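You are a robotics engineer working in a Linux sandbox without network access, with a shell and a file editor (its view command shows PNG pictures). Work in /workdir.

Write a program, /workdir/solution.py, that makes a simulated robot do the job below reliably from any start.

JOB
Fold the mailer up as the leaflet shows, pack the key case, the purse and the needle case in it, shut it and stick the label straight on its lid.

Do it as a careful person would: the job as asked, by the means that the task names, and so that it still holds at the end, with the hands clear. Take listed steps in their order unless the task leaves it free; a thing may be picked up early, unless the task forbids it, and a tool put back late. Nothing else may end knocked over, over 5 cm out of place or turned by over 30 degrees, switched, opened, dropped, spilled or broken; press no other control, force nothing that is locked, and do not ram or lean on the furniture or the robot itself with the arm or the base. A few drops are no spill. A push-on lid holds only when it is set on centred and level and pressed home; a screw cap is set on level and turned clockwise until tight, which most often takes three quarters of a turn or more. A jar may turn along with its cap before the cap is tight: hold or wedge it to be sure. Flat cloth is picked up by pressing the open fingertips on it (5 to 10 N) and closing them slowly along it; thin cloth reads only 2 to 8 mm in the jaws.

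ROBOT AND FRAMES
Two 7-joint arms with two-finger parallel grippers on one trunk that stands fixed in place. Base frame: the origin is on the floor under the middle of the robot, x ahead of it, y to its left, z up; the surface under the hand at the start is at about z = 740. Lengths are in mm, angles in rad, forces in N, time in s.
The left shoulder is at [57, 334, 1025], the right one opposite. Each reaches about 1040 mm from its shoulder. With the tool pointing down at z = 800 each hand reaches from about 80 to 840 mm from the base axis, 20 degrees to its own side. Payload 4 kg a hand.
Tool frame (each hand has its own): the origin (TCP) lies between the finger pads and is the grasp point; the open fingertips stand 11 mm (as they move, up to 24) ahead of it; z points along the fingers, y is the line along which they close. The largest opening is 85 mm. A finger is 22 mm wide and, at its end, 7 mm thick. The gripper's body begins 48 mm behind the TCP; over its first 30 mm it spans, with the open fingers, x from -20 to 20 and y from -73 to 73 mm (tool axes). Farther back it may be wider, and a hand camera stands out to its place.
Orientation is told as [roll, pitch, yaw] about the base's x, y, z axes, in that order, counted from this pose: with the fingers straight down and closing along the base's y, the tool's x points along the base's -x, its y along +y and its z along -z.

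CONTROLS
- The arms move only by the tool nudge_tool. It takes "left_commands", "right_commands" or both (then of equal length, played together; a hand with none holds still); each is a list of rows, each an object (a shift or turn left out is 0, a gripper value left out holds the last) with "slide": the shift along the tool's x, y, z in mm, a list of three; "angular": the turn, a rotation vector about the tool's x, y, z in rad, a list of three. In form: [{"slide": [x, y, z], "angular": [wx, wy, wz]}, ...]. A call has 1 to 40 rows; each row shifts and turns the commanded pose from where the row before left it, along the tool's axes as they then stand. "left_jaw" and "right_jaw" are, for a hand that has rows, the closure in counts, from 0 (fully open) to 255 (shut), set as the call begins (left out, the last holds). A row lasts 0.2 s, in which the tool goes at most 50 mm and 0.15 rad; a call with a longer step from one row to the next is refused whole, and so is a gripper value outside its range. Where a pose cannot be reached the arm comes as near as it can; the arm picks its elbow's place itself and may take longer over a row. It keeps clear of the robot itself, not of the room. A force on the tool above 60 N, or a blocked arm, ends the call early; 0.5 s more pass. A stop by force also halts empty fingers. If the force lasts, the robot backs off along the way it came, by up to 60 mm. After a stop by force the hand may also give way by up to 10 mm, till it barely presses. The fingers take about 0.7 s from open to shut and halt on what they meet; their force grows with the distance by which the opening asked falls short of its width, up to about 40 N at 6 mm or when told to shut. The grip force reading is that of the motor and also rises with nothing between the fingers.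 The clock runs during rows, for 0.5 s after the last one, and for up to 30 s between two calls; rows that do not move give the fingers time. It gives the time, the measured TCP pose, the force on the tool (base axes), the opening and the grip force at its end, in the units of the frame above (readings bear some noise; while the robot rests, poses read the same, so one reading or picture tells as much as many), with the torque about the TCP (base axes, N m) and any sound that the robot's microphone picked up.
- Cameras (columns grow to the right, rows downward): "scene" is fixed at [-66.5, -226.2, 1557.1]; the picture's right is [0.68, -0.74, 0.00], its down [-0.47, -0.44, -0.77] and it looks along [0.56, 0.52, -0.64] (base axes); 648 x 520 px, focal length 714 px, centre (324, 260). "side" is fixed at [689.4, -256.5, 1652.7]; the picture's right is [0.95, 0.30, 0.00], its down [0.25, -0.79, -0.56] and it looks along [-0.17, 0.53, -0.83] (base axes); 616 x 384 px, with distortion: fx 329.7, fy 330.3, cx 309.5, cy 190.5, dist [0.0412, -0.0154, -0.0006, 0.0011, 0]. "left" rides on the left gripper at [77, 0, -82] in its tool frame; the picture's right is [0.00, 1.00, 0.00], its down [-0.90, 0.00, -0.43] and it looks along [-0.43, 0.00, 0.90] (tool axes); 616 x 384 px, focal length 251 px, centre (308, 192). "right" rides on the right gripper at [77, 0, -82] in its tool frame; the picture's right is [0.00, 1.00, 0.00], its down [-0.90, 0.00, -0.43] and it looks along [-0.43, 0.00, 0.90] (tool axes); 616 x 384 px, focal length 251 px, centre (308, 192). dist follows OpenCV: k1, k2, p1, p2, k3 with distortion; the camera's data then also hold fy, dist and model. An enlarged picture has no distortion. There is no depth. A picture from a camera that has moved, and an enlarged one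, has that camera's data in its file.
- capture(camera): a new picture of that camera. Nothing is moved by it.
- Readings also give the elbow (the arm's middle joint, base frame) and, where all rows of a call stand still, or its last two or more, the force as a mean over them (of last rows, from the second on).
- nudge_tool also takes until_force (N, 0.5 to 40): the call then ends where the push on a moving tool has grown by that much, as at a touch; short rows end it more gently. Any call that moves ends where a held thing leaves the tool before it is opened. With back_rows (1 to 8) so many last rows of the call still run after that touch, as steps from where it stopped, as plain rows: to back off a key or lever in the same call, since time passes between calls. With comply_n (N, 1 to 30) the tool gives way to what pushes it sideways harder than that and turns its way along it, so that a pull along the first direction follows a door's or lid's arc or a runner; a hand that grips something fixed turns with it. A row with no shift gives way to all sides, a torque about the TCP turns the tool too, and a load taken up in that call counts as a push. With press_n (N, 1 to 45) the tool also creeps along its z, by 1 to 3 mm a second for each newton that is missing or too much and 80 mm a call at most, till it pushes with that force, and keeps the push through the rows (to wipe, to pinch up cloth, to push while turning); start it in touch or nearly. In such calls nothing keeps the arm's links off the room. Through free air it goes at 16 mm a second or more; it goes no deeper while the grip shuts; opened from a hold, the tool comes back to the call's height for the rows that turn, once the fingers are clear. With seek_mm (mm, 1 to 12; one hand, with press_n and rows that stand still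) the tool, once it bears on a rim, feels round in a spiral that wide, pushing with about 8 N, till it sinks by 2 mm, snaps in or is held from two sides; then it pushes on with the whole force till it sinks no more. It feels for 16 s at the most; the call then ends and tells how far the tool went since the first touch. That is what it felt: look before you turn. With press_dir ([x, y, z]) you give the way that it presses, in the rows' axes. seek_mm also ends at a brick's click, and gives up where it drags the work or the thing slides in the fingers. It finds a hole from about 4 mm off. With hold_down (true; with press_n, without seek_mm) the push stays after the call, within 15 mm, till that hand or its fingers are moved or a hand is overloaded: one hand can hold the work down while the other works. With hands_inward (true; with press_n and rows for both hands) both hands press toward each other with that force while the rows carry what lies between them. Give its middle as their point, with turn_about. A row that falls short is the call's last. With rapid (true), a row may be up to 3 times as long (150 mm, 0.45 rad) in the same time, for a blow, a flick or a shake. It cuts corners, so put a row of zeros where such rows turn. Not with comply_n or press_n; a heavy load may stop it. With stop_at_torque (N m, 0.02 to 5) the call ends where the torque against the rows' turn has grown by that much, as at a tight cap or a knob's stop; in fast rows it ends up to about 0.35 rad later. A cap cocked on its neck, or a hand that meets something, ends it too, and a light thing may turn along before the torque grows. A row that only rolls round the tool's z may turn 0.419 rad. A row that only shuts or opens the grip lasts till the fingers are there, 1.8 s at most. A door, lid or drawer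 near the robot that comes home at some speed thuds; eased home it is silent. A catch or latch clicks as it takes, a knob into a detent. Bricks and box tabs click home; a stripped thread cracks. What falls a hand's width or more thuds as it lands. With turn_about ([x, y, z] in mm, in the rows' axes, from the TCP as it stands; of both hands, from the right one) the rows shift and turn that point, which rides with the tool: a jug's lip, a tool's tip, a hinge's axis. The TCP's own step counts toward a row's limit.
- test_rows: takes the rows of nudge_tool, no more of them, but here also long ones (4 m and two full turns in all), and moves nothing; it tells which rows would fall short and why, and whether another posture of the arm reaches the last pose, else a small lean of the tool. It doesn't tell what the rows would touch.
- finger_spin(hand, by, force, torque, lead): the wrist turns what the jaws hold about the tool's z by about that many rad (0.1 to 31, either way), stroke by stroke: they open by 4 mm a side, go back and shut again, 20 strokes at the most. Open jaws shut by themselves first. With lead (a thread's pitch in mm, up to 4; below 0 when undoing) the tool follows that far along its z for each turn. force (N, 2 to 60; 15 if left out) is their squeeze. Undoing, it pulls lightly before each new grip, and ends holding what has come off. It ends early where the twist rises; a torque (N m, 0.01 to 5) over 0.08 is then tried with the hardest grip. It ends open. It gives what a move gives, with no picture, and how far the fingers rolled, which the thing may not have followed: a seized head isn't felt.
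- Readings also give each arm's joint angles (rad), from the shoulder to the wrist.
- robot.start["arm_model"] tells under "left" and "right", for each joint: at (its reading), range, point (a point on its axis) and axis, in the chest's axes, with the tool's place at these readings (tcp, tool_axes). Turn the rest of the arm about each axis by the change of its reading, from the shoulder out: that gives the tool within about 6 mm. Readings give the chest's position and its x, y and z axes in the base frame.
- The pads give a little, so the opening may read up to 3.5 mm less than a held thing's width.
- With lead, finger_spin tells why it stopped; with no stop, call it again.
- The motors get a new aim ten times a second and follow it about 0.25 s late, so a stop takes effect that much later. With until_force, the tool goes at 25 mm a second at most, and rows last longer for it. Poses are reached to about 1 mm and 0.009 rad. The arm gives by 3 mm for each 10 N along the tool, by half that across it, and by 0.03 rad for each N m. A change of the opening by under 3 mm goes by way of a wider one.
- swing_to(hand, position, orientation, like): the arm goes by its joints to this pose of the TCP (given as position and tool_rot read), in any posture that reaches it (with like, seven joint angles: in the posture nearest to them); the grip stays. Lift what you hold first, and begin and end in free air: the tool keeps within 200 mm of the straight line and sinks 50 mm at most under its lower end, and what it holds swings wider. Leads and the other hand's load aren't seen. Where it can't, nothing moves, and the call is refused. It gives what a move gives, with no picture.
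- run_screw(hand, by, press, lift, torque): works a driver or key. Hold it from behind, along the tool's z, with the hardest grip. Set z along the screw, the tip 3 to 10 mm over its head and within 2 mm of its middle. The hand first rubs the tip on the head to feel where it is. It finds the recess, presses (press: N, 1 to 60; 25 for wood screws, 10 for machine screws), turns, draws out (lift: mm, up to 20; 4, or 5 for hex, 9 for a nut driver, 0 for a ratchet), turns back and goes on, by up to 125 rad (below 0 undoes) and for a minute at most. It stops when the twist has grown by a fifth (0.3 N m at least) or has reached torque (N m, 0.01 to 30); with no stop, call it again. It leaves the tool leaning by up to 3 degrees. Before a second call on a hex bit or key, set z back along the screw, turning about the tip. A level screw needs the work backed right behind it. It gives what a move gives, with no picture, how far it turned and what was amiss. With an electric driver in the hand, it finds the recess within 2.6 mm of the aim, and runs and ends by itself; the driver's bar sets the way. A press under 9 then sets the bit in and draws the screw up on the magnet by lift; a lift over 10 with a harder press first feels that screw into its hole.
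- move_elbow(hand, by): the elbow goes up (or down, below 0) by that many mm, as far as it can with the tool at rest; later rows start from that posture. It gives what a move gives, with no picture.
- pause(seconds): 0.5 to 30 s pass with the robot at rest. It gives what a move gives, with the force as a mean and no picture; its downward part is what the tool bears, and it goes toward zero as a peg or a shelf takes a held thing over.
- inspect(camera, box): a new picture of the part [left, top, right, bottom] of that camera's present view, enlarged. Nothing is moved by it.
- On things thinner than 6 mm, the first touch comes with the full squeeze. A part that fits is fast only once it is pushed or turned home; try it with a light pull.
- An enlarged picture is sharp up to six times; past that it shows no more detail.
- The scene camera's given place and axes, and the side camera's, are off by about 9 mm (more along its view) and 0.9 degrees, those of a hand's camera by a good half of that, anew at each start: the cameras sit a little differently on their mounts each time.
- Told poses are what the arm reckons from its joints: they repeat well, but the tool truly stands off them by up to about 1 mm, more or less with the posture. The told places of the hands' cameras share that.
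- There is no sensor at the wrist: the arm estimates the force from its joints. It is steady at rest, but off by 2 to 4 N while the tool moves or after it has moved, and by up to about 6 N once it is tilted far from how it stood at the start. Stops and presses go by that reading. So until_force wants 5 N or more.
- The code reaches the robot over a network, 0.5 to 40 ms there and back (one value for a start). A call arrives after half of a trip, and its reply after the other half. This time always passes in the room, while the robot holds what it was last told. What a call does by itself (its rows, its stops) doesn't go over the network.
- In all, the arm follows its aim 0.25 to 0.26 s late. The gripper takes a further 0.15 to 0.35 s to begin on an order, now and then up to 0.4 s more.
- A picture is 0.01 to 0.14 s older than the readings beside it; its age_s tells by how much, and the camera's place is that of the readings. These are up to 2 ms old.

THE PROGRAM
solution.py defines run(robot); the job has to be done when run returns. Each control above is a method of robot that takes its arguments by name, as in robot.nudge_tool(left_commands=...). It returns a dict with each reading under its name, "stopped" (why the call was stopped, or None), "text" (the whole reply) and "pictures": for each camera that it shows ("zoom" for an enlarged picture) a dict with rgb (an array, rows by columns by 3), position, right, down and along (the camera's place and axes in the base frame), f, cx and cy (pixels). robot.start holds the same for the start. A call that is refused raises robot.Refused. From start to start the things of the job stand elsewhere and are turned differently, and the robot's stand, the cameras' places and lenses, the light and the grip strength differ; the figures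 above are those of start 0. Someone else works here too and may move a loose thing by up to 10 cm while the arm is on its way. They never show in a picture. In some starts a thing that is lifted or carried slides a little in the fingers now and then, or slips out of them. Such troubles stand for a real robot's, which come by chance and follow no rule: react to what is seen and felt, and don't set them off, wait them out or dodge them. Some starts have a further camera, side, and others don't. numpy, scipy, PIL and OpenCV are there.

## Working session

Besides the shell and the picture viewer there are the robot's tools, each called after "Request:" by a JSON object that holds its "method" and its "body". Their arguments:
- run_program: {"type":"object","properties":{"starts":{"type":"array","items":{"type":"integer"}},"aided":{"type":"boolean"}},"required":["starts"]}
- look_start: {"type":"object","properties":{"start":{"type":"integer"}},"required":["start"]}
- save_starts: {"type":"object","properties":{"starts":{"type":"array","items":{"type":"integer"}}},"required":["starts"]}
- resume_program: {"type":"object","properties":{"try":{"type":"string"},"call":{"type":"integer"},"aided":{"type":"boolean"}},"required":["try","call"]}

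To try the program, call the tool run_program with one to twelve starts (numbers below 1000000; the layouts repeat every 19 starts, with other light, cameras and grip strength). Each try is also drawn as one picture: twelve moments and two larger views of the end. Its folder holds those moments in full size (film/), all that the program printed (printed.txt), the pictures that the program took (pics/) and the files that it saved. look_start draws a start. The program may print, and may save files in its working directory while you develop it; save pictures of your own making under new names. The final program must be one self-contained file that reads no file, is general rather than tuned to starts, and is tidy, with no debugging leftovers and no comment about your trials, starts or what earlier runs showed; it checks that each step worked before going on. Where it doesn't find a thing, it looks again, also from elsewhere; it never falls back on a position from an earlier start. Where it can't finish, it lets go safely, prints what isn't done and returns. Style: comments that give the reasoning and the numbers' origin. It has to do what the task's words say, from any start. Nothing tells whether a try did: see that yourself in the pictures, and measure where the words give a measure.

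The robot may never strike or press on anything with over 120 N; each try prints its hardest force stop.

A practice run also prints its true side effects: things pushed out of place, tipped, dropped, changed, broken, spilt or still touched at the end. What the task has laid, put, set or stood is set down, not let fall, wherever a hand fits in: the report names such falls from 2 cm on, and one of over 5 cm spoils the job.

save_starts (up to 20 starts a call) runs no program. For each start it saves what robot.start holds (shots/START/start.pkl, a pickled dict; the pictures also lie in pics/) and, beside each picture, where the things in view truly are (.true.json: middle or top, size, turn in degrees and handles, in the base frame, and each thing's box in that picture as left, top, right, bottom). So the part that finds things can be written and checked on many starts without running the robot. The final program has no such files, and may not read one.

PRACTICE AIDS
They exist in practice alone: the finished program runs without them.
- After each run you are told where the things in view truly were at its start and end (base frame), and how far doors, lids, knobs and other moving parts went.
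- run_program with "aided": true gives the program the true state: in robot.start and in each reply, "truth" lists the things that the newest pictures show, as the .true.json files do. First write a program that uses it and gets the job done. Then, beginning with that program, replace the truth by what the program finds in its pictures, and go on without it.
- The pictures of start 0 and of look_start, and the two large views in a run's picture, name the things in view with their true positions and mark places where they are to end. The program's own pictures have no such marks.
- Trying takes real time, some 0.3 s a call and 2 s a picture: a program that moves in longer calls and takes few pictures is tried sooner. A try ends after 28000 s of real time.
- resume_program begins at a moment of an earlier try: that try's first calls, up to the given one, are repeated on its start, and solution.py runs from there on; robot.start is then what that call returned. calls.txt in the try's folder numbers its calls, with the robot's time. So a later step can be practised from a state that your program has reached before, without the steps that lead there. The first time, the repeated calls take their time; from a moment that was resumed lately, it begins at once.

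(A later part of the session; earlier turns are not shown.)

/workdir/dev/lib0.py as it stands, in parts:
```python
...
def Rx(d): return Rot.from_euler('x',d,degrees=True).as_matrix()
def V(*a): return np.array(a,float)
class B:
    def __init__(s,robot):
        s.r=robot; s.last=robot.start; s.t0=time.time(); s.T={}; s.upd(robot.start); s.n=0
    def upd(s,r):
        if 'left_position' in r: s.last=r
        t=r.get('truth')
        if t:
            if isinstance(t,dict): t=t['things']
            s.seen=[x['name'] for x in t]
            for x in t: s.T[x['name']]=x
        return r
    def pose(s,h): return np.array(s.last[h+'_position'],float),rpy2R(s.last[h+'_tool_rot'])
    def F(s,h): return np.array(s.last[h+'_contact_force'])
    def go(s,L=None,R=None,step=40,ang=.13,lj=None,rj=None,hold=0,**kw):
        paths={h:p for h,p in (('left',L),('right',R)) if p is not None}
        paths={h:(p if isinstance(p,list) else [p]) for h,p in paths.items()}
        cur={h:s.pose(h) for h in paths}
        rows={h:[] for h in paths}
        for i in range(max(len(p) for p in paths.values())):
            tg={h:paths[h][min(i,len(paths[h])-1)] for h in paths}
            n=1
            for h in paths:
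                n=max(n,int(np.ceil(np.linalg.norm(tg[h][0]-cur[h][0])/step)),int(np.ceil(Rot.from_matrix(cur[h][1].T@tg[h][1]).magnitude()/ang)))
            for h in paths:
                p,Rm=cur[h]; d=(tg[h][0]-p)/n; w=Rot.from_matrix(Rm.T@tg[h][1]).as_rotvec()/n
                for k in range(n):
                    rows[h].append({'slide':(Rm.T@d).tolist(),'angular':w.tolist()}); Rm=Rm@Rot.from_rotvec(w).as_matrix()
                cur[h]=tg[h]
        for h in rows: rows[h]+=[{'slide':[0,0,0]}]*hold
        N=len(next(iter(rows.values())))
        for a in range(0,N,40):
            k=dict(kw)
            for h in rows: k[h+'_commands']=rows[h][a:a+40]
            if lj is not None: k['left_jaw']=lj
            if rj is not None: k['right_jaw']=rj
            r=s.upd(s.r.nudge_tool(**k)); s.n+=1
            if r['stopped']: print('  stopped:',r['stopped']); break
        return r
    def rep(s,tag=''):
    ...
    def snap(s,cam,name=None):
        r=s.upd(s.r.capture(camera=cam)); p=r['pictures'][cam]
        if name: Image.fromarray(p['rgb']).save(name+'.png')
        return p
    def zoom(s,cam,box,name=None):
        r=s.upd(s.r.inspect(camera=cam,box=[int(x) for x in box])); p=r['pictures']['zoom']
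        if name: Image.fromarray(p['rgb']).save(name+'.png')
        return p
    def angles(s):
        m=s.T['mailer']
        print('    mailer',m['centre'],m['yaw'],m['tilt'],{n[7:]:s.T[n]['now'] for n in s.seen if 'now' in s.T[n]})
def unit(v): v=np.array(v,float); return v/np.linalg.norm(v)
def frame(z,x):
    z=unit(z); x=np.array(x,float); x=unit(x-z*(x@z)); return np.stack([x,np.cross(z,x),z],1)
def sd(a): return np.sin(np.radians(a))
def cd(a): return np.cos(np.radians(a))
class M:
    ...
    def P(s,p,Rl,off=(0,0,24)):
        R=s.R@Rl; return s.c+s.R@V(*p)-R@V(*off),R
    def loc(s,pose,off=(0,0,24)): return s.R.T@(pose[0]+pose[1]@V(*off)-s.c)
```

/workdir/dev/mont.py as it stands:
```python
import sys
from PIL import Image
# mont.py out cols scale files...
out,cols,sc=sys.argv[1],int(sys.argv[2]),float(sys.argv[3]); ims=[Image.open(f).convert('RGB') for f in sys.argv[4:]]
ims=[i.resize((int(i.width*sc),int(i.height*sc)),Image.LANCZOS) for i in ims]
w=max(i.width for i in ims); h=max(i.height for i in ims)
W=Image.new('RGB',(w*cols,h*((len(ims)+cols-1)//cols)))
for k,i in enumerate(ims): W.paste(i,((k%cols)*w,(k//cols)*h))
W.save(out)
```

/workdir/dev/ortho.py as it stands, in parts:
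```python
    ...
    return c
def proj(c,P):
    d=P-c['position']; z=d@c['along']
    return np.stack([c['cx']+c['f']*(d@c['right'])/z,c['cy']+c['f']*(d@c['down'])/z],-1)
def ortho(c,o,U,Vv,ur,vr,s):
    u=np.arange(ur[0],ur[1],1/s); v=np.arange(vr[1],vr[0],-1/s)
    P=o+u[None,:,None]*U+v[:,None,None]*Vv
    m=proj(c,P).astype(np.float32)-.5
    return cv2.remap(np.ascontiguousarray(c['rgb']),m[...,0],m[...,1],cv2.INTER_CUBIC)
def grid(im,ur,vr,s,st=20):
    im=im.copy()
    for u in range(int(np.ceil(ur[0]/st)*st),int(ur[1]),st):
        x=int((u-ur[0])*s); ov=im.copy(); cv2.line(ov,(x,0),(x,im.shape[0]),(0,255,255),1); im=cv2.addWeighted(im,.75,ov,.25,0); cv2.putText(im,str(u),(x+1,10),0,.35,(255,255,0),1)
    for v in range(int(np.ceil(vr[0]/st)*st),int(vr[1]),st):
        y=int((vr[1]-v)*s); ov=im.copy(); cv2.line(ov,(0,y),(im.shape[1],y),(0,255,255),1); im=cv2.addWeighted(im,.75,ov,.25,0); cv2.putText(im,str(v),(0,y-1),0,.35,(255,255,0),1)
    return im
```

Request:
{"method": "run_program", "body": {"starts": [12], "aided": true}}

```text
start 12: the program ran to its end; ended at 90 s after 39 calls; force stops 0; side effects: or box is still touched; picture: runs/004_start12/film.png
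truly, at the start (base frame, mm): mailer middle [516.0, 251.0, 741.0], turned -89.0 degrees; key case middle [454.0, 633.0, 748.0], turned 70.0 degrees; mailer inside top [520.0, 251.0, 743.0], turned -89.0 degrees; purse middle [682.0, 603.0, 749.0], turned 159.0 degrees; needle case middle [645.0, 478.0, 748.0], turned 106.0 degrees; label middle [651.0, 0.0, 815.0], turned -75.0 degrees; mailer right front ear middle [425.0, 126.0, 741.0], turned to -0.0 degrees (shut 90.0, open 0.0); mailer left inner wall middle [511.0, 459.0, 741.0], turned to 0.0 degrees (shut 90.0, open 0.0); mailer right wall top middle [521.0, 80.0, 741.0], turned to 0.0 degrees (shut 90.0, open 0.0); mailer right inner wall middle [521.0, 43.0, 741.0], turned to 0.0 degrees (shut 90.0, open 0.0); mailer right outer wall middle [520.0, 118.0, 741.0], turned to 0.0 degrees (shut 90.0, open 0.0); mailer left wall top middle [512.0, 421.0, 741.0], turned to 0.0 degrees (shut 90.0, open 0.0); mailer front wall middle [421.0, 248.0, 741.0], turned to 0.0 degrees (shut 90.0, open 0.0); mailer left outer wall middle [513.0, 384.0, 741.0], turned to 0.0 degrees (shut 90.0, open 0.0); mailer left front ear middle [419.0, 371.0, 741.0], turned to -0.0 degrees (shut 90.0, open 0.0); mailer left back ear middle [608.0, 375.0, 741.0], turned to 0.0 degrees (shut 90.0, open 0.0)
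truly, at the end (base frame, mm): mailer middle [517.0, 252.0, 741.0], turned -89.0 degrees; key case middle [454.0, 633.0, 748.0], turned 70.0 degrees; mailer inside top [521.0, 252.0, 743.0], turned -89.0 degrees; purse middle [682.0, 603.0, 749.0], turned 159.0 degrees; needle case middle [645.0, 478.0, 748.0], turned 106.0 degrees; label middle [651.0, 0.0, 815.0], turned -75.0 degrees; mailer right outer wall middle [521.0, 119.0, 741.0], turned to 0.0 degrees (shut 90.0, open 0.0); mailer front wall middle [421.0, 249.0, 742.0], turned to 0.0 degrees (shut 90.0, open 0.0); mailer left front ear middle [419.0, 372.0, 742.0], turned to -0.0 degrees (shut 90.0, open 0.0); mailer right back ear middle [615.0, 132.0, 742.0], turned to 0.0 degrees (shut 90.0, open 0.0); mailer right wall top middle [522.0, 81.0, 742.0], turned to -0.0 degrees (shut 90.0, open 0.0); mailer back wall middle [613.0, 254.0, 741.0], turned to 0.0 degrees (shut 90.0, open 0.0); mailer right front ear middle [426.0, 127.0, 742.0], turned to 0.0 degrees (shut 90.0, open 0.0); mailer right inner wall middle [523.0, 44.0, 742.0], turned to -0.0 degrees (shut 90.0, open 0.0); mailer left outer wall middle [514.0, 385.0, 741.0], turned to 0.0 degrees (shut 90.0, open 0.0); mailer left wall top middle [513.0, 422.0, 742.0], turned to -0.0 degrees (shut 90.0, open 0.0)
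truly, parts that move: mailer right front ear turns from 90 (shut) to 0 (open) degrees: -0 at the start, -0 to -0 on the way, 0 at the end; mailer left inner wall turns from 90 (shut) to 0 (open) degrees: 0 at the start, 0 to 0 on the way, 0 at the end; mailer right wall top turns from 90 (shut) to 0 (open) degrees: 0 at the start, 0 to 0 on the way, -0 at the end; mailer right inner wall turns from 90 (shut) to 0 (open) degrees: 0 at the start, 0 to 0 on the way, -0 at the end; mailer right outer wall turns from 90 (shut) to 0 (open) degrees: 0 at the start, 0 to 0 on the way, 0 at the end; mailer left wall top turns from 90 (shut) to 0 (open) degrees: 0 at the start, 0 to 0 on the way, -0 at the end; mailer front wall turns from 90 (shut) to 0 (open) degrees: 0 at the start, 0 to 0 on the way, 0 at the end; mailer left outer wall turns from 90 (shut) to 0 (open) degrees: 0 at the start, 0 to 0 on the way, 0 at the end
 'left front ear': -0.0, 'back wall': 0.0, 'right front ear': 0.0, 'left outer wall': 0.0, 'right inner wall': -0.0, 'left wall top': -0.0}
back [ -50.  -111.9   25.1] F [1.7 2.4 1.6] FR [ 0.3 -2.6 11.6]
    mailer [517.0, 251.0, 741.0] -89.0 0 {'right outer wall': 0.0, 'front wall': 0.0, 'left front ear': -0.0, 'right back ear': 0.0, 'right wall top': -0.0, 'back wall': 0.0, 'right front ear': 0.0, 'right inner wall': -0.0, 'left outer wall': 0.0, 'left wall top': -0.0}
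at 110 [-49.7 -53.3  48.9] F [-0.5  0.7  1.1] FR [ 0.1 -2.7 11.2]
    mailer [517.0, 251.0, 741.0] -89.0 0 {'right outer wall': 0.0, 'right back ear': 0.0, 'front wall': 0.0, 'right wall top': -0.0, 'back wall': 0.0, 'left front ear': -0.0, 'left outer wall': 0.0, 'right front ear': 0.0, 'right inner wall': -0.0, 'left wall top': -0.0}
back [ -50.3 -112.5   25. ] F [0.3 2.4 0.3] FR [ 0.2 -2.9 11.3]
    mailer [517.0, 251.0, 741.0] -89.0 0 {'right outer wall': 0.0, 'front wall': 0.0, 'left front ear': -0.0, 'right back ear': 0.0, 'right wall top': -0.0, 'back wall': 0.0, 'right front ear': 0.0, 'right inner wall': -0.0, 'left outer wall': 0.0, 'left wall top': -0.0}
at 130 [-50.1 -37.   40.8] F [ 1.1 -0.5  1.5] FR [ 0.1 -2.7 11.3]
    mailer [517.0, 251.0, 741.0] -89.0 0 {'right outer wall': 0.0, 'right back ear': 0.0, 'front wall': 0.0, 'right wall top': -0.0, 'back wall': 0.0, 'left outer wall': 0.0, 'left front ear': -0.0, 'right front ear': 0.0, 'right inner wall': -0.0, 'left wall top': -0.0}
back [ -49.2 -112.1   25.9] F [0.1 1.5 1.7] FR [ 0.  -2.5 11.3]
    mailer [517.0, 251.0, 741.0] -89.0 0 {'right outer wall': 0.0, 'front wall': 0.0, 'left front ear': -0.0, 'right back ear': 0.0, 'right wall top': -0.0, 'back wall': 0.0, 'right front ear': 0.0, 'right inner wall': -0.0, 'left outer wall': 0.0, 'left wall top': -0.0}
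10s [ -49.2 -112.2   26. ] F [-0.1  0.8  0.3] FR [-0.3 -2.5 11.2]
    mailer [517.0, 251.0, 741.0] -89.0 0 {'right outer wall': 0.0, 'front wall': 0.0, 'left front ear': -0.0, 'right back ear': 0.0, 'right wall top': -0.0, 'back wall': 0.0, 'right front ear': 0.0, 'right inner wall': -0.0, 'left outer wall': 0.0, 'left wall top': -0.0}
40s [ -49.2 -112.2   26. ] F [-0.4  1.1  0.8] FR [-0.5 -2.7 12.7]
    mailer [517.0, 252.0, 741.0] -89.0 0 {'right outer wall': 0.0, 'front wall': 0.0, 'left front ear': -0.0, 'right back ear': 0.0, 'right wall top': -0.0, 'back wall': 0.0, 'right front ear': 0.0, 'right inner wall': -0.0, 'left outer wall': 0.0, 'left wall top': -0.0}
```

```bash
cd /workdir; d=$(ls -d runs/*|tail -1); cut -c1-230 $d/printed.txt | grep -v "^left_\|^right_\|^chest"; python3 dev/mont.py tmp/a.png 2 1 $d/s1.png $d/s2.png
```

```text
[0.7 0.  0. ] [ 0.   0.  -1.5]
 t3.0 w4 L [365.5, 497.6, 914.5] [1.1, 0.9, -0.1] 0.0 R [538.6, 175.4, 909.3] [0.5, 2.3, -0.4] 0.0 []
 t5.6 w9 L [369.9, 297.2, 778.9] [1.1, -0.7, 2.4] 0.0 R [537.1, 177.0, 778.0] [0.4, 1.3, -1.2] 0.0 []
t: 5.6
left joints allow a turn about the tool's z of: [6.109, -2.618]
right joints allow a turn about the tool's z of: [6.283, -1.047]
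  stopped: stopped in row 7 (right hand): the force on the tool changed by as much as was asked; the commanded pose now lies on the row's line, as far along as the tool got
 t7.9 w14 L [369.9, 297.2, 778.9] [1.8, -2.2, 1.4] 0.0 R [536.9, 176.8, 763.9] [0.3, 1.6, 1.1] 0.0 []
[59.2 19.2  5.5]
 t9.2 w18 L [369.7, 297.1, 779.0] [2.2, -2.5, 1.0] 0.0 R [537.2, 176.6, 763.3] [-3.1, -2.0, 12.0] 0.0 []
[59.3 19.5  5. ]
  stopped: stopped in row 11 (left hand): the force on the tool changed by as much as was asked; the commanded pose now lies on the row's line, as far along as the tool got
 t11.9 w24 L [370.2, 298.5, 763.9] [0.0, -0.1, 0.6] 0.0 R [537.2, 176.7, 763.3] [-3.1, -1.7, 12.0] 0.0 []
[ -50.8 -144.6   -0.1]
 t13.0 w28 L [370.2, 298.5, 764.1] [-0.1, -0.2, 1.1] 0.0 R [537.3, 176.7, 763.3] [-3.0, -1.5, 11.9] 0.0 []
[ -50.7 -144.6    0.1]
 t13.7 w29 L [369.8, 297.0, 764.4] [0.0, -0.4, 0.5] 0.0 R [537.3, 176.7, 763.3] [-3.1, -1.5, 11.9] 0.0 []
[ -49.3 -145.1    0.4]
push [ -49.6 -135.8    1.1] F [-0.3  1.9 -0.4] FR [ 1.2 -2.9 12. ]
    mailer [517.0, 251.0, 741.0] -89.0 0 {'right outer wall': 0.0, 'front wall': 0.0, 'left front ear': 0.0, 'right back ear': 0.0, 'right wall top': -0.0, 'back wall': 0.0, 'right front ear': 0.0, 'right inner wall': -0.0, 'left 
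15 [ -50.6 -132.9   17.1] F [-0.3  0.9  0.8] FR [ 1.3 -2.9 11.8]
    mailer [517.0, 251.0, 741.0] -89.0 0 {'right outer wall': 0.0, 'front wall': 0.0, 'left front ear': 0.0, 'right back ear': 0.0, 'right wall top': -0.0, 'back wall': 0.0, 'right front ear': 0.0, 'right inner wall': -0.0, 'left 
30 [ -49.4 -124.3   33.2] F [ 0.9 -0.1  1.5] FR [ 1.  -3.  11.7]
    mailer [517.0, 251.0, 741.0] -89.0 0 {'right outer wall': 0.0, 'front wall': 0.0, 'right back ear': 0.0, 'left front ear': -0.0, 'right wall top': -0.0, 'back wall': 0.0, 'right front ear': 0.0, 'right inner wall': -0.0, 'left
at 45 [ -50.5 -104.4   35.9] F [ 1.9  1.  -0.4] FR [ 0.8 -2.9 11.7]
    mailer [517.0, 251.0, 741.0] -89.0 0 {'right outer wall': 0.0, 'front wall': 0.0, 'right back ear': 0.0, 'left front ear': -0.0, 'right wall top': -0.0, 'back wall': 0.0, 'right front ear': 0.0, 'right inner wall': -0.0, 'left
back [ -50.1 -113.    24.6] F [-0.9  2.1  0.5] FR [ 0.8 -2.9 11.9]
    mailer [517.0, 251.0, 741.0] -89.0 0 {'right outer wall': 0.0, 'front wall': 0.0, 'left front ear': -0.0, 'right back ear': 0.0, 'right wall top': -0.0, 'back wall': 0.0, 'right front ear': 0.0, 'right inner wall': -0.0, 'left
at 60 [-49.7 -94.2  44. ] F [0.8 0.9 0.4] FR [ 0.7 -2.9 11.8]
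    mailer [517.0, 251.0, 741.0] -89.0 0 {'right outer wall': 0.0, 'front wall': 0.0, 'right back ear': 0.0, 'left front ear': -0.0, 'right wall top': -0.0, 'back wall': 0.0, 'right front ear': 0.0, 'right inner wall': -0.0, 'left
back [ -50.4 -113.3   25.5] F [1.3 1.  1.9] FR [ 0.5 -2.9 11.9]
    mailer [517.0, 251.0, 741.0] -89.0 0 {'right outer wall': 0.0, 'front wall': 0.0, 'left front ear': -0.0, 'right back ear': 0.0, 'right wall top': -0.0, 'back wall': 0.0, 'right front ear': 0.0, 'right inner wall': -0.0, 'left
at 90 [-49.8 -70.   51.4] F [0.7 1.2 0.3] FR [ 0.4 -2.9 11.7]
    mailer [517.0, 251.0, 741.0] -89.0 0 {'right outer wall': 0.0, 'right back ear': 0.0, 'front wall': 0.0, 'right wall top': -0.0, 'left front ear': -0.0, 'back wall': 0.0, 'right front ear': 0.0, 'left outer wall': 0.0, 'right 
back [ -50.  -111.9   25.1] F [1.7 2.4 1.6] FR [ 0.3 -2.6 11.6]
    mailer [517.0, 251.0, 741.0] -89.0 0 {'right outer wall': 0.0, 'front wall': 0.0, 'left front ear': -0.0, 'right back ear': 0.0, 'right wall top': -0.0, 'back wall': 0.0, 'right front ear': 0.0, 'right inner wall': -0.0, 'left
at 110 [-49.7 -53.3  48.9] F [-0.5  0.7  1.1] FR [ 0.1 -2.7 11.2]
    mailer [517.0, 251.0, 741.0] -89.0 0 {'right outer wall': 0.0, 'right back ear': 0.0, 'front wall': 0.0, 'right wall top': -0.0, 'back wall': 0.0, 'left front ear': -0.0, 'left outer wall': 0.0, 'right front ear': 0.0, 'right 
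back [ -50.3 -112.5   25. ] F [0.3 2.4 0.3] FR [ 0.2 -2.9 11.3]
    mailer [517.0, 251.0, 741.0] -89.0 0 {'right outer wall': 0.0, 'front wall': 0.0, 'left front ear': -0.0, 'right back ear': 0.0, 'right wall top': -0.0, 'back wall': 0.0, 'right front ear': 0.0, 'right inner wall': -0.0, 'left
at 130 [-50.1 -37.   40.8] F [ 1.1 -0.5  1.5] FR [ 0.1 -2.7 11.3]
    mailer [517.0, 251.0, 741.0] -89.0 0 {'right outer wall': 0.0, 'right back ear': 0.0, 'front wall': 0.0, 'right wall top': -0.0, 'back wall': 0.0, 'left outer wall': 0.0, 'left front ear': -0.0, 'right front ear': 0.0, 'right 
back [ -49.2 -112.1   25.9] F [0.1 1.5 1.7] FR [ 0.  -2.5 11.3]
    mailer [517.0, 251.0, 741.0] -89.0 0 {'right outer wall': 0.0, 'front wall': 0.0, 'left front ear': -0.0, 'right back ear': 0.0, 'right wall top': -0.0, 'back wall': 0.0, 'right front ear': 0.0, 'right inner wall': -0.0, 'left
10s [ -49.2 -112.2   26. ] F [-0.1  0.8  0.3] FR [-0.3 -2.5 11.2]
    mailer [517.0, 251.0, 741.0] -89.0 0 {'right outer wall': 0.0, 'front wall': 0.0, 'left front ear': -0.0, 'right back ear': 0.0, 'right wall top': -0.0, 'back wall': 0.0, 'right front ear': 0.0, 'right inner wall': -0.0, 'left
40s [ -49.2 -112.2   26. ] F [-0.4  1.1  0.8] FR [-0.5 -2.7 12.7]
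    mailer [517.0, 252.0, 741.0] -89.0 0 {'right outer wall': 0.0, 'front wall': 0.0, 'left front ear': -0.0, 'right back ear': 0.0, 'right wall top': -0.0, 'back wall': 0.0, 'right front ear': 0.0, 'right inner wall': -0.0, 'left
```

View /workdir/tmp/a.png

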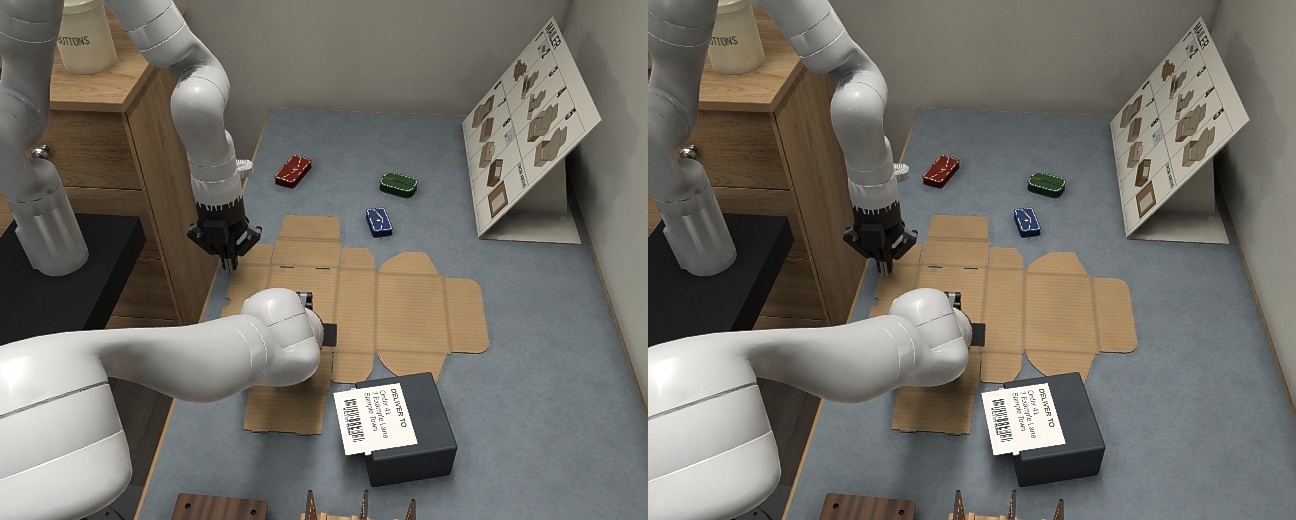

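```bash
cd /workdir; python3 - <<'EOF'
s=open('dev/lib0.py').read()
s=s.replace("s.upd(robot.start); s.n=0","s.upd(robot.start); s.n=0; s.cmd={h:s.pose(h) for h in ('left','right')}")
s=s.replace("cur={h:s.pose(h) for h in paths}","cur={h:s.cmd[h] for h in paths}")
s=s.replace("            if r['stopped']: print('  stopped:',r['stopped']); break\n        return r","""            if r['stopped']: print('  stopped:',r['stopped'][:70]); break
        for h in paths:
            s.cmd[h]=cur[h] if not r['stopped'] and 'press_n' not in kw else (s.pose(h)[0],cur[h][1] if Rot.from_matrix(cur[h][1].T@s.pose(h)[1]).magnitude()<.03 else s.pose(h)[1])
            if np.linalg.norm(s.cmd[h][0]-s.pose(h)[0])>6: print('  OFF',h,s.pose(h)[0]-s.cmd[h][0],[x[:200] for x in r['text'].split('\\n') if ':' not in x[:22]])
        return r""")
s=s.replace("""print('    mailer',m['centre'],m['yaw'],m['tilt'],{n[7:]:s.T[n]['now'] for n in s.seen if 'now' in s.T[n]})""",
"""print('    mailer',m['centre'],m['yaw'],m['tilt'],' '.join(''.join(w[0] for w in n[7:].split())+'=%d'%s.T[n]['now'] for n in sorted(s.seen) if 'now' in s.T[n]))""")
s+='''
def proj(c,P):
    d=np.array(P)-c['position']; z=d@c['along']
    return np.stack([c['cx']+c['f']*(d@c['right'])/z,c['cy']+c['f']*(d@c['down'])/z],-1)
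def zoomat(b,cam,P,size,name):
    c=b.r.start['pictures'].get(cam) if cam in('scene','side') else None
    if c is None:
        if cam in('scene','side'):
            if not hasattr(b,'cams'): b.cams={}
            if cam not in b.cams: b.cams[cam]=b.snap(cam)
            c=b.cams[cam]
        else: c=b.snap(cam)
    x,y=proj(c,P); w=c['f']*size/((np.array(P)-c['position'])@c['along'])/2; H,W=c['rgb'].shape[:2]; h=w*H/W
    return b.zoom(cam,[max(0,x-w),max(0,y-h),min(W,x+w),min(H,y+h)],name)
'''
open('dev/lib0.py','w').write(s)
EOF
cat dev/lib0.py - > solution.py <<'EOF'
def run(robot):
    b=B(robot)
    m=M(b.T['mailer']['centre'],-88.7)
    Rr=frame([-sd(40),0,-cd(40)],[0,-1,0])
    Rl=frame([0,0,-1],[-1,0,0])
    b.go(R=m.P((60,20,150),Rr),L=m.P((-250,-145,150),Rl),lj=255,rj=255)
    b.go(R=m.P((60,20,12),Rr),L=m.P((-50,-145,10),Rl))
    r=b.go(R=b.cmd['right'],hold=3,press_n=15,hold_down=True,press_dir=(b.pose('right')[1].T@V(0,0,-1)).tolist()); print(m.loc(b.pose('right')))
    def st(tag):
        b.snap('left'); print(tag,m.loc(b.pose('left')),'F',m.R.T@b.F('left'),'FR',m.R.T@b.F('right'),end=''); b.angles()
    for z in (2,1,0,-1):
        b.go(L=m.P((-50,-145,z),Rl),hold=2); st('z%d'%z)
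    b.go(L=m.P((-50,-145,0),Rl),hold=2)
    for v in (-138,-136,-134,-132):
        b.go(L=m.P((-50,v,0),Rl),hold=2,step=3); st('v%d'%v)
    zoomat(b,'scene',m.P((-50,-130,0),Rl,(0,0,0))[0],150,'s0')
    def arc(a,r): return m.P((-50,-61.4-r*cd(a)-7,r*sd(a)),Rl)
    b.go(L=[arc(a,64) for a in (1,2,3,4,6,8)]); st('8')
    b.go(L=[arc(a,64) for a in (10,12,15)]); st('15')
    zoomat(b,'scene',m.P((-50,-130,0),Rl,(0,0,0))[0],150,'s1')
    b.go(L=[arc(a,62) for a in (20,25,30)]); st('30')
    zoomat(b,'scene',m.P((-50,-130,0),Rl,(0,0,0))[0],150,'s2')
EOF
```

```text
(no output)
```

Request:
{"method": "run_program", "body": {"starts": [12], "aided": true}}

```text
start 12: the program ran to its end; ended at 22 s after 29 calls; force stops 0; side effects: or box is still touched; picture: runs/005_start12/film.png
truly, at the start (base frame, mm): mailer middle [516.0, 251.0, 741.0], turned -89.0 degrees; key case middle [454.0, 633.0, 748.0], turned 70.0 degrees; mailer inside top [520.0, 251.0, 743.0], turned -89.0 degrees; purse middle [682.0, 603.0, 749.0], turned 159.0 degrees; needle case middle [645.0, 478.0, 748.0], turned 106.0 degrees; label middle [651.0, 0.0, 815.0], turned -75.0 degrees; mailer right front ear middle [425.0, 126.0, 741.0], turned to -0.0 degrees (shut 90.0, open 0.0); mailer left inner wall middle [511.0, 459.0, 741.0], turned to 0.0 degrees (shut 90.0, open 0.0); mailer right wall top middle [521.0, 80.0, 741.0], turned to 0.0 degrees (shut 90.0, open 0.0); mailer right inner wall middle [521.0, 43.0, 741.0], turned to 0.0 degrees (shut 90.0, open 0.0); mailer right outer wall middle [520.0, 118.0, 741.0], turned to 0.0 degrees (shut 90.0, open 0.0); mailer left wall top middle [512.0, 421.0, 741.0], turned to 0.0 degrees (shut 90.0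, open 0.0); mailer front wall middle [421.0, 248.0, 741.0], turned to 0.0 degrees (shut 90.0, open 0.0); mailer left outer wall middle [513.0, 384.0, 741.0], turned to 0.0 degrees (shut 90.0, open 0.0); mailer left front ear middle [419.0, 371.0, 741.0], turned to -0.0 degrees (shut 90.0, open 0.0); mailer left back ear middle [608.0, 375.0, 741.0], turned to 0.0 degrees (shut 90.0, open 0.0)
truly, at the end (base frame, mm): mailer middle [517.0, 251.0, 741.0], turned -89.0 degrees; key case middle [454.0, 633.0, 748.0], turned 70.0 degrees; mailer inside top [521.0, 251.0, 743.0], turned -89.0 degrees; purse middle [682.0, 603.0, 749.0], turned 159.0 degrees; needle case middle [645.0, 478.0, 748.0], turned 106.0 degrees; label middle [651.0, 0.0, 815.0], turned -75.0 degrees; mailer right outer wall middle [520.0, 118.0, 741.0], turned to 0.0 degrees (shut 90.0, open 0.0); mailer front wall middle [421.0, 249.0, 742.0], turned to 0.0 degrees (shut 90.0, open 0.0); mailer right back ear middle [615.0, 131.0, 741.0], turned to 0.0 degrees (shut 90.0, open 0.0); mailer left front ear middle [419.0, 371.0, 742.0], turned to -0.0 degrees (shut 90.0, open 0.0); mailer right wall top middle [521.0, 80.0, 742.0], turned to -0.0 degrees (shut 90.0, open 0.0); mailer back wall middle [613.0, 254.0, 741.0], turned to 0.0 degrees (shut 90.0, open 0.0); mailer right front ear middle [425.0, 126.0, 741.0], turned to 0.0 degrees (shut 90.0, open 0.0); mailer right inner wall middle [522.0, 43.0, 742.0], turned to -0.0 degrees (shut 90.0, open 0.0); mailer left outer wall middle [514.0, 384.0, 742.0], turned to 0.0 degrees (shut 90.0, open 0.0); mailer right lid wing middle [711.0, 143.0, 741.0], turned to 0.0 degrees (shut 90.0, open 0.0)
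truly, parts that move: mailer right front ear turns from 90 (shut) to 0 (open) degrees: -0 at the start, -0 to -0 on the way, 0 at the end; mailer left inner wall turns from 90 (shut) to 0 (open) degrees: 0 at the start, 0 to 0 on the way, 0 at the end; mailer right wall top turns from 90 (shut) to 0 (open) degrees: 0 at the start, 0 to 0 on the way, -0 at the end; mailer right inner wall turns from 90 (shut) to 0 (open) degrees: 0 at the start, 0 to 0 on the way, -0 at the end; mailer right outer wall turns from 90 (shut) to 0 (open) degrees: 0 at the start, 0 to 0 on the way, 0 at the end; mailer left wall top turns from 90 (shut) to 0 (open) degrees: 0 at the start, 0 to 0 on the way, 0 at the end; mailer front wall turns from 90 (shut) to 0 (open) degrees: 0 at the start, 0 to 0 on the way, 0 at the end; mailer left outer wall turns from 90 (shut) to 0 (open) degrees: 0 at the start, 0 to 0 on the way, 0 at the end
[59.8 20.6  5.2]
z2 [ -49.6 -145.4    2.5] F [-0.3  1.7  0.4] FR [ 1.  -3.1 15.1]    mailer [517.0, 251.0, 741.0] -89.0 0 bw=0 fw=0 lfe=0 low=0 rbe=0 rfe=0 riw=0 rlw=0 row=0 rwt=0
z1 [ -49.2 -145.4    1.8] F [0.7 2.5 0.6] FR [ 0.9 -3.1 15. ]    mailer [517.0, 251.0, 741.0] -89.0 0 bw=0 fw=0 lfe=0 low=0 rbe=0 rfe=0 riw=0 rlw=0 row=0 rwt=0
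z0 [ -49.5 -144.8    0.7] F [-0.2  2.2  0.3] FR [ 1.  -3.  15.1]    mailer [517.0, 251.0, 741.0] -89.0 0 bw=0 fw=0 lfe=0 low=0 rbe=0 rfe=0 riw=0 rlw=0 row=0 rwt=0
z-1 [ -49.2 -145.2   -0.1] F [-1.3  1.7  0.1] FR [ 0.9 -3.1 15.1]    mailer [517.0, 251.0, 741.0] -89.0 0 bw=0 fw=0 lfe=0 low=0 rbe=0 rfe=0 riw=0 rlw=0 row=0 rwt=0
v-138 [ -49.5 -138.     0.6] F [-0.7  0.  -0.6] FR [ 0.6 -3.1 14.9]    mailer [517.0, 251.0, 741.0] -89.0 0 bw=0 fw=0 lfe=0 low=0 rbe=0 rfe=0 riw=0 rlw=0 row=0 rwt=0
v-136 [ -49.6 -136.2    1. ] F [-0.7  1.1 -1.1] FR [ 0.6 -3.  15.1]    mailer [517.0, 251.0, 741.0] -89.0 0 bw=0 fw=0 lfe=0 low=0 rbe=0 rfe=0 riw=0 rlw=0 row=0 rwt=0
v-134 [ -49.7 -134.8    1.5] F [-0.3  0.6  2.9] FR [ 0.6 -3.  14.9]    mailer [517.0, 251.0, 741.0] -89.0 0 bw=0 fw=0 lfe=0 low=0 rbe=0 rfe=0 riw=0 rlw=0 row=0 rwt=0
v-132 [ -49.7 -133.9    2.3] F [ 1.4 -1.8  4.6] FR [ 0.5 -2.9 14.9]    mailer [517.0, 251.0, 741.0] -89.0 0 bw=0 fw=0 lfe=0 low=0 rbe=0 rfe=0 riw=0 rlw=0 row=0 rwt=0
8 [ -49.6 -132.     9.4] F [ 1.8  0.9 -0.4] FR [ 0.5 -3.3 15.1]    mailer [517.0, 251.0, 741.0] -89.0 0 bw=0 fw=0 lfe=0 low=0 rbe=0 rfe=0 riw=0 rlw=0 row=0 rwt=0
15 [ -49.7 -130.5   16.6] F [0.1 1.6 0.7] FR [ 0.6 -3.3 15.3]    mailer [517.0, 251.0, 741.0] -89.0 0 bw=0 fw=0 lfe=0 low=0 rbe=0 rfe=0 riw=0 rlw=0 row=0 rwt=0
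30 [ -49.9 -122.5   31.5] F [ 0.4  2.8 -0.1] FR [ 0.5 -3.2 15.3]    mailer [517.0, 251.0, 741.0] -89.0 0 bw=0 fw=0 lfe=0 low=0 rbe=0 rfe=0 riw=0 rlw=0 row=0 rwt=0
```

```bash
cd /workdir; d=$(ls -d runs/*|tail -1); python3 dev/mont.py tmp/a.png 3 .8 $d/s0.png $d/s1.png $d/s2.png
```

```text
(no output)
```

View /workdir/tmp/a.png

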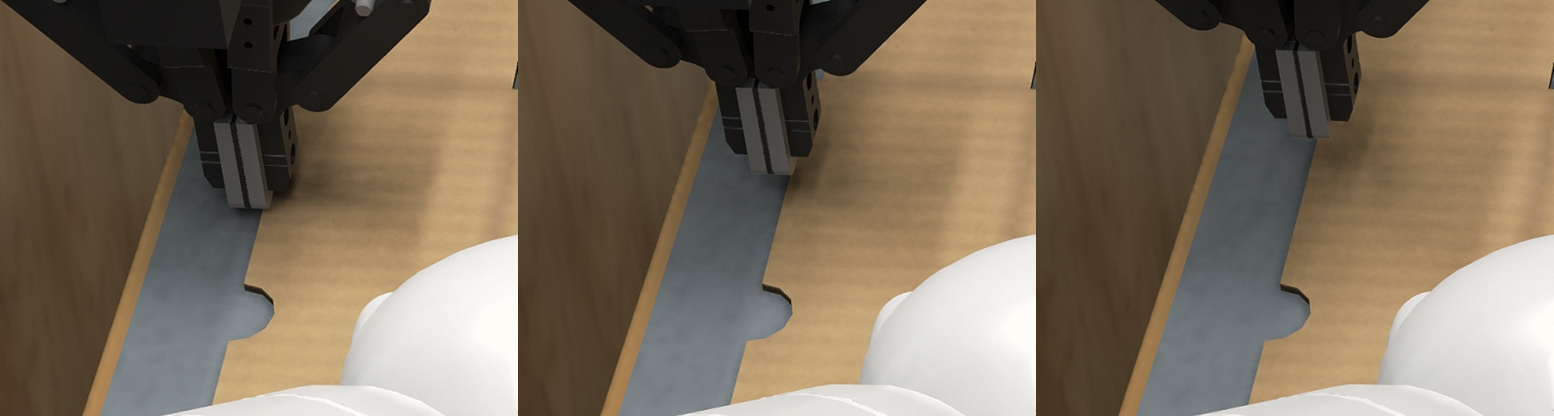

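```bash
cd /workdir; cat dev/lib0.py - > solution.py <<'EOF'
def run(robot):
    b=B(robot)
    m=M(b.T['mailer']['centre'],-88.7)
    Rr=frame([-sd(40),0,-cd(40)],[0,-1,0])
    Rl=frame([0,0,-1],[-1,0,0])
    b.go(R=m.P((60,20,150),Rr),L=m.P((-250,-145,150),Rl),lj=255,rj=255)
    b.go(R=m.P((60,20,12),Rr),L=m.P((-50,-145,20),Rl))
    r=b.go(R=b.cmd['right'],hold=3,press_n=25,hold_down=True,press_dir=(b.pose('right')[1].T@V(0,0,-1)).tolist()); print(m.loc(b.pose('right')))
    Ry_=frame([0,0,-1],[-1,0,0]); Rx_=frame([0,0,-1],[0,1,0]); Rc=frame([0,0,-1],[-1,1,0])
    cor=np.array([[sx*11,sy*7,24] for sx in(-1,1) for sy in(-1,1)],float)
    for name,Rl in (('y0',Ry_),('y+8',Rx(8)@Ry_),('y-8',Rx(-8)@Ry_),('y-20',Rx(-20)@Ry_),('c0',Rc),('x0',Rx_),('x-8',Rx(-8)@Rx_)):
        w=cor@Rl.T; off=Rl.T@V(0,w[:,1].max(),w[:,2].min())
        P=lambda v,z: m.P((-50,v,z),Rl,off)
        def st(tag): print('  ',tag,m.loc(b.pose('left'),off)[1:],'F',(m.R.T@b.F('left'))[1:],end='')
        b.go(L=[P(-136,20),P(-136,3),P(-136,-2)],hold=2); print(name,end=''); st('down')
        b.go(L=P(-129,-2),hold=2,step=3); st('in2')
        b.go(L=P(-126,-2),hold=2,step=3); st('in5')
        b.go(L=[P(-61.4-64.5*cd(a),-2+64.5*sd(a)) for a in (1,2,3,4,6,8,10,12)]); st('up')
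        b.snap('left'); print(b.T['mailer']['centre'],b.T['mailer front wall']['now'])
        b.go(L=[P(-136,12),P(-136,20)])
EOF
```

```text
(no output)
```

Request:
{"method": "run_program", "body": {"starts": [12], "aided": true}}

```text
start 12: the program ran to its end; ended at 61 s after 45 calls; force stops 0; side effects: or box is still touched; picture: runs/006_start12/film.png
truly, at the start (base frame, mm): mailer middle [516.0, 251.0, 741.0], turned -89.0 degrees; key case middle [454.0, 633.0, 748.0], turned 70.0 degrees; mailer inside top [520.0, 251.0, 743.0], turned -89.0 degrees; purse middle [682.0, 603.0, 749.0], turned 159.0 degrees; needle case middle [645.0, 478.0, 748.0], turned 106.0 degrees; label middle [651.0, 0.0, 815.0], turned -75.0 degrees; mailer right front ear middle [425.0, 126.0, 741.0], turned to -0.0 degrees (shut 90.0, open 0.0); mailer left inner wall middle [511.0, 459.0, 741.0], turned to 0.0 degrees (shut 90.0, open 0.0); mailer right wall top middle [521.0, 80.0, 741.0], turned to 0.0 degrees (shut 90.0, open 0.0); mailer right inner wall middle [521.0, 43.0, 741.0], turned to 0.0 degrees (shut 90.0, open 0.0); mailer right outer wall middle [520.0, 118.0, 741.0], turned to 0.0 degrees (shut 90.0, open 0.0); mailer left wall top middle [512.0, 421.0, 741.0], turned to 0.0 degrees (shut 90.0, open 0.0); mailer front wall middle [421.0, 248.0, 741.0], turned to 0.0 degrees (shut 90.0, open 0.0); mailer left outer wall middle [513.0, 384.0, 741.0], turned to 0.0 degrees (shut 90.0, open 0.0); mailer left front ear middle [419.0, 371.0, 741.0], turned to -0.0 degrees (shut 90.0, open 0.0); mailer left back ear middle [608.0, 375.0, 741.0], turned to 0.0 degrees (shut 90.0, open 0.0)
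truly, at the end (base frame, mm): mailer middle [519.0, 253.0, 741.0], turned -89.0 degrees; key case middle [454.0, 633.0, 748.0], turned 70.0 degrees; mailer inside top [523.0, 253.0, 743.0], turned -89.0 degrees; purse middle [682.0, 603.0, 749.0], turned 159.0 degrees; needle case middle [645.0, 478.0, 748.0], turned 106.0 degrees; label middle [651.0, 0.0, 815.0], turned -75.0 degrees; mailer right outer wall middle [521.0, 120.0, 741.0], turned to 0.0 degrees (shut 90.0, open 0.0); mailer front wall middle [423.0, 251.0, 742.0], turned to 1.3 degrees (shut 90.0, open 0.0); mailer right back ear middle [616.0, 132.0, 742.0], turned to 0.0 degrees (shut 90.0, open 0.0); mailer right wall top middle [522.0, 82.0, 742.0], turned to -0.0 degrees (shut 90.0, open 0.0); mailer left front ear middle [422.0, 374.0, 742.0], turned to -0.0 degrees (shut 90.0, open 0.0); mailer back wall middle [615.0, 255.0, 741.0], turned to 0.0 degrees (shut 90.0, open 0.0); mailer right front ear middle [426.0, 129.0, 742.0], turned to 0.0 degrees (shut 90.0, open 0.0); mailer right inner wall middle [523.0, 45.0, 742.0], turned to -0.0 degrees (shut 90.0, open 0.0); mailer right lid wing middle [712.0, 143.0, 741.0], turned to 0.0 degrees (shut 90.0, open 0.0); mailer left outer wall middle [517.0, 386.0, 742.0], turned to 0.1 degrees (shut 90.0, open 0.0)
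truly, parts that move: mailer right front ear turns from 90 (shut) to 0 (open) degrees: -0 at the start, -0 to -0 on the way, 0 at the end; mailer left inner wall turns from 90 (shut) to 0 (open) degrees: 0 at the start, 0 to 0 on the way, 0 at the end; mailer right wall top turns from 90 (shut) to 0 (open) degrees: 0 at the start, 0 to 0 on the way, -0 at the end; mailer right inner wall turns from 90 (shut) to 0 (open) degrees: 0 at the start, 0 to 0 on the way, -0 at the end; mailer right outer wall turns from 90 (shut) to 0 (open) degrees: 0 at the start, 0 to 0 on the way, 0 at the end; mailer left wall top turns from 90 (shut) to 0 (open) degrees: 0 at the start, 0 to 0 on the way, 0 at the end; mailer front wall turns from 90 (shut) to 0 (open) degrees: 0 at the start, 0 to 1.3 on the way, 1.3 at the end; mailer left outer wall turns from 90 (shut) to 0 (open) degrees: 0 at the start, 0 to 0.1 on the way, 0.1 at the end
[59.7 20.8  4.9]
y0   down [-135.9   -0.2] F [2.  4.5]   in2 [-130.8   -0. ] F [-0.7  6.4]   in5 [-128.7   -0.2] F [-1.5  6.3]   up [-124.6   12.1] F [-0.3  1.8][518.0, 252.0, 741.0] 0.8
y+8   down [-136.5   -0.5] F [3.2 2. ]   in2 [-130.    -0.4] F [0.3 5.9]   in5 [-127.2   -0.6] F [-1.6  5. ]   up [-123.9   12.3] F [2. 0.][518.0, 252.0, 741.0] 1.1
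y-8   down [-135.7   -0.3] F [2.  2.3]   in2 [-130.6   -0.6] F [-1.8  1.8]   in5 [-127.6   -0.5] F [-2.7  2.8]   up [-124.6   11.6] F [ 0.4 -0.7][518.0, 252.0, 741.0] 0.6
y-20   down [-136.1   -1.1] F [1.7 1. ]   in2 [-130.2   -1. ] F [-1.6  3.5]   in5 [-127.8   -1.2] F [-2.   4.2]   up [-125.    11.4] F [1.  0.6][519.0, 253.0, 741.0] 0.6
c0   down [-136.    -0.1] F [0.9 5.1]   in2 [-132.    -0.1] F [-3.7  7.2]   in5 [-128.2   -0. ] F [-3.2  6.8]   up [-124.8   12.1] F [-0.   0.6][519.0, 253.0, 741.0] 1.2
x0   down [-136.5   -0.1] F [-1.   6.3]   in2 [-132.    -0.1] F [-3.5  7.4]   in5 [-128.6   -0.3] F [-3.4  6.9]   up [-125.6   11.7] F [ 1.4 -0.2][519.0, 253.0, 741.0] 1.1
x-8   down [-136.9   -0.2] F [0.3 5.5]   in2 [-132.4   -0.2] F [-3.4  4.8]   in5 [-128.5   -0.1] F [-1.8  4.5]   up [-125.    11.4] F [ 1.2 -0.5][519.0, 253.0, 741.0] 1.3
```

```bash
cd /workdir; cat dev/lib0.py - > solution.py <<'EOF'
def run(robot):
    b=B(robot)
    m=M(b.T['mailer']['centre'],-88.7)
    Rr=frame([-sd(30)*.8,-sd(30)*.0,-cd(30)],[0,1,0])
    Rl=frame([0,0,-1],[-1,0,0])
    b.go(R=m.P((-30,45,150),Rr),L=m.P((-250,-145,150),Rl),lj=255,rj=255)
    b.go(R=m.P((-30,45,12),Rr),L=m.P((-30,-145,20),Rl))
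    r=b.go(R=b.cmd['right'],hold=3,press_n=25,hold_down=True,press_dir=(b.pose('right')[1].T@V(0,0,-1)).tolist()); print(m.loc(b.pose('right')))
    cor=np.array([[sx*11,sy*7,24] for sx in(-1,1) for sy in(-1,1)],float)
    w=cor@Rl.T; off=Rl.T@V(0,w[:,1].max(),w[:,2].min())
    P=lambda v,z: m.P((-30,v,z),Rl,off)
    def st(tag): 
        b.snap('left'); print('  ',tag,m.loc(b.pose('left'),off)[1:],'F',(m.R.T@b.F('left'))[1:],'FR',m.R.T@b.F('right'),b.T['mailer']['centre'],b.T['mailer front wall']['now'])
    b.go(L=[P(-136,20),P(-136,3),P(-136,-1.5)],hold=2); st('down')
    for v in (-129,-126,-123):
        b.go(L=P(v,-1.5),hold=2,step=3); st('in')
    r=61.6
    arc=lambda a: P(-61.4-r*cd(a),-1.5+r*sd(a))
    b.go(L=[arc(a) for a in (1,2,3,4)]); st('up')
    b.go(L=[arc(a) for a in (6,8)]); st('up')
    b.go(L=[arc(a) for a in (10,12,15)]); st('up')
    zoomat(b,'scene',m.P((-50,-130,0),Rl,(0,0,0))[0],150,'s0')
    b.go(L=[arc(a) for a in (20,25,30)]); st('up')
    b.go(L=[P(-140,30)]); st('off')
EOF
```

```text
(no output)
```

Request:
{"method": "run_program", "body": {"starts": [12], "aided": true}}

```text
start 12: the program ran to its end; ended at 21 s after 22 calls; force stops 0; side effects: or box is still touched; picture: runs/007_start12/film.png
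truly, at the start (base frame, mm): mailer middle [516.0, 251.0, 741.0], turned -89.0 degrees; key case middle [454.0, 633.0, 748.0], turned 70.0 degrees; mailer inside top [520.0, 251.0, 743.0], turned -89.0 degrees; purse middle [682.0, 603.0, 749.0], turned 159.0 degrees; needle case middle [645.0, 478.0, 748.0], turned 106.0 degrees; label middle [651.0, 0.0, 815.0], turned -75.0 degrees; mailer right front ear middle [425.0, 126.0, 741.0], turned to -0.0 degrees (shut 90.0, open 0.0); mailer left inner wall middle [511.0, 459.0, 741.0], turned to 0.0 degrees (shut 90.0, open 0.0); mailer right wall top middle [521.0, 80.0, 741.0], turned to 0.0 degrees (shut 90.0, open 0.0); mailer right inner wall middle [521.0, 43.0, 741.0], turned to 0.0 degrees (shut 90.0, open 0.0); mailer right outer wall middle [520.0, 118.0, 741.0], turned to 0.0 degrees (shut 90.0, open 0.0); mailer left wall top middle [512.0, 421.0, 741.0], turned to 0.0 degrees (shut 90.0, open 0.0); mailer front wall middle [421.0, 248.0, 741.0], turned to 0.0 degrees (shut 90.0, open 0.0); mailer left outer wall middle [513.0, 384.0, 741.0], turned to 0.0 degrees (shut 90.0, open 0.0); mailer left front ear middle [419.0, 371.0, 741.0], turned to -0.0 degrees (shut 90.0, open 0.0); mailer left back ear middle [608.0, 375.0, 741.0], turned to 0.0 degrees (shut 90.0, open 0.0)
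truly, at the end (base frame, mm): mailer middle [519.0, 254.0, 741.0], turned -89.0 degrees; key case middle [454.0, 633.0, 748.0], turned 70.0 degrees; mailer inside top [523.0, 254.0, 743.0], turned -89.0 degrees; purse middle [682.0, 603.0, 749.0], turned 159.0 degrees; needle case middle [645.0, 478.0, 748.0], turned 106.0 degrees; label middle [651.0, 0.0, 815.0], turned -75.0 degrees; mailer back wall middle [616.0, 256.0, 741.0], turned to 0.0 degrees (shut 90.0, open 0.0); mailer front wall middle [424.0, 252.0, 742.0], turned to 0.4 degrees (shut 90.0, open 0.0); mailer left back ear middle [611.0, 379.0, 742.0], turned to 0.0 degrees (shut 90.0, open 0.0); mailer left front ear middle [422.0, 374.0, 742.0], turned to 0.0 degrees (shut 90.0, open 0.0); mailer left outer wall middle [516.0, 387.0, 742.0], turned to 0.1 degrees (shut 90.0, open 0.0); mailer lid middle [710.0, 259.0, 742.0], turned to -0.0 degrees (shut 90.0, open 0.0); mailer right back ear middle [617.0, 134.0, 742.0], turned to 0.0 degrees (shut 90.0, open 0.0); mailer left wall top middle [515.0, 425.0, 742.0], turned to -0.0 degrees (shut 90.0, open 0.0); mailer right outer wall middle [523.0, 121.0, 742.0], turned to 0.0 degrees (shut 90.0, open 0.0); mailer right front ear middle [428.0, 129.0, 742.0], turned to -0.0 degrees (shut 90.0, open 0.0)
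truly, parts that move: mailer right front ear turns from 90 (shut) to 0 (open) degrees: -0 at the start, -0 to -0 on the way, -0 at the end; mailer left inner wall turns from 90 (shut) to 0 (open) degrees: 0 at the start, 0 to 0 on the way, 0 at the end; mailer right wall top turns from 90 (shut) to 0 (open) degrees: 0 at the start, 0 to 0 on the way, 0 at the end; mailer right inner wall turns from 90 (shut) to 0 (open) degrees: 0 at the start, 0 to 0 on the way, 0 at the end; mailer right outer wall turns from 90 (shut) to 0 (open) degrees: 0 at the start, 0 to 0 on the way, 0 at the end; mailer left wall top turns from 90 (shut) to 0 (open) degrees: 0 at the start, 0 to 0 on the way, -0 at the end; mailer front wall turns from 90 (shut) to 0 (open) degrees: 0 at the start, 0 to 5.3 on the way, 0.4 at the end; mailer left outer wall turns from 90 (shut) to 0 (open) degrees: 0 at the start, 0 to 0.1 on the way, 0.1 at the end
[-31.3  46.4   3.3]
   down [-136.5   -0.2] F [2.1 1.9] FR [ 7.3 -5.8 23.5] [518.0, 253.0, 741.0] 0.0
   in [-130.5   -0.2] F [-0.1  2.8] FR [ 6.7 -5.5 23.4] [518.0, 253.0, 741.0] 0.0
   in [-128.3   -0.1] F [0.6 4.2] FR [ 6.5 -5.4 23.5] [518.0, 253.0, 741.0] 0.0
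   in [-126.8   -0.1] F [-2.2  4.7] FR [ 6.2 -5.1 23.3] [518.0, 253.0, 741.0] 0.0
   up [-125.9    2.2] F [-0.4  0.9] FR [ 5.  -4.1 23.1] [519.0, 254.0, 741.0] 1.9
   up [-125.5    6.4] F [-2.2  0. ] FR [ 5.8 -4.4 24.2] [519.0, 254.0, 741.0] 5.3
   up [-121.9   15. ] F [0.7 1.4] FR [ 5.4 -4.4 24.4] [519.0, 254.0, 741.0] 0.4
   up [-115.9   30.2] F [ 0.2 -1. ] FR [ 5.2 -4.3 24.5] [519.0, 254.0, 741.0] 0.4
   off [-140.6   30.6] F [1.6 1.3] FR [ 5.  -4.2 24.5] [519.0, 254.0, 741.0] 0.4
```

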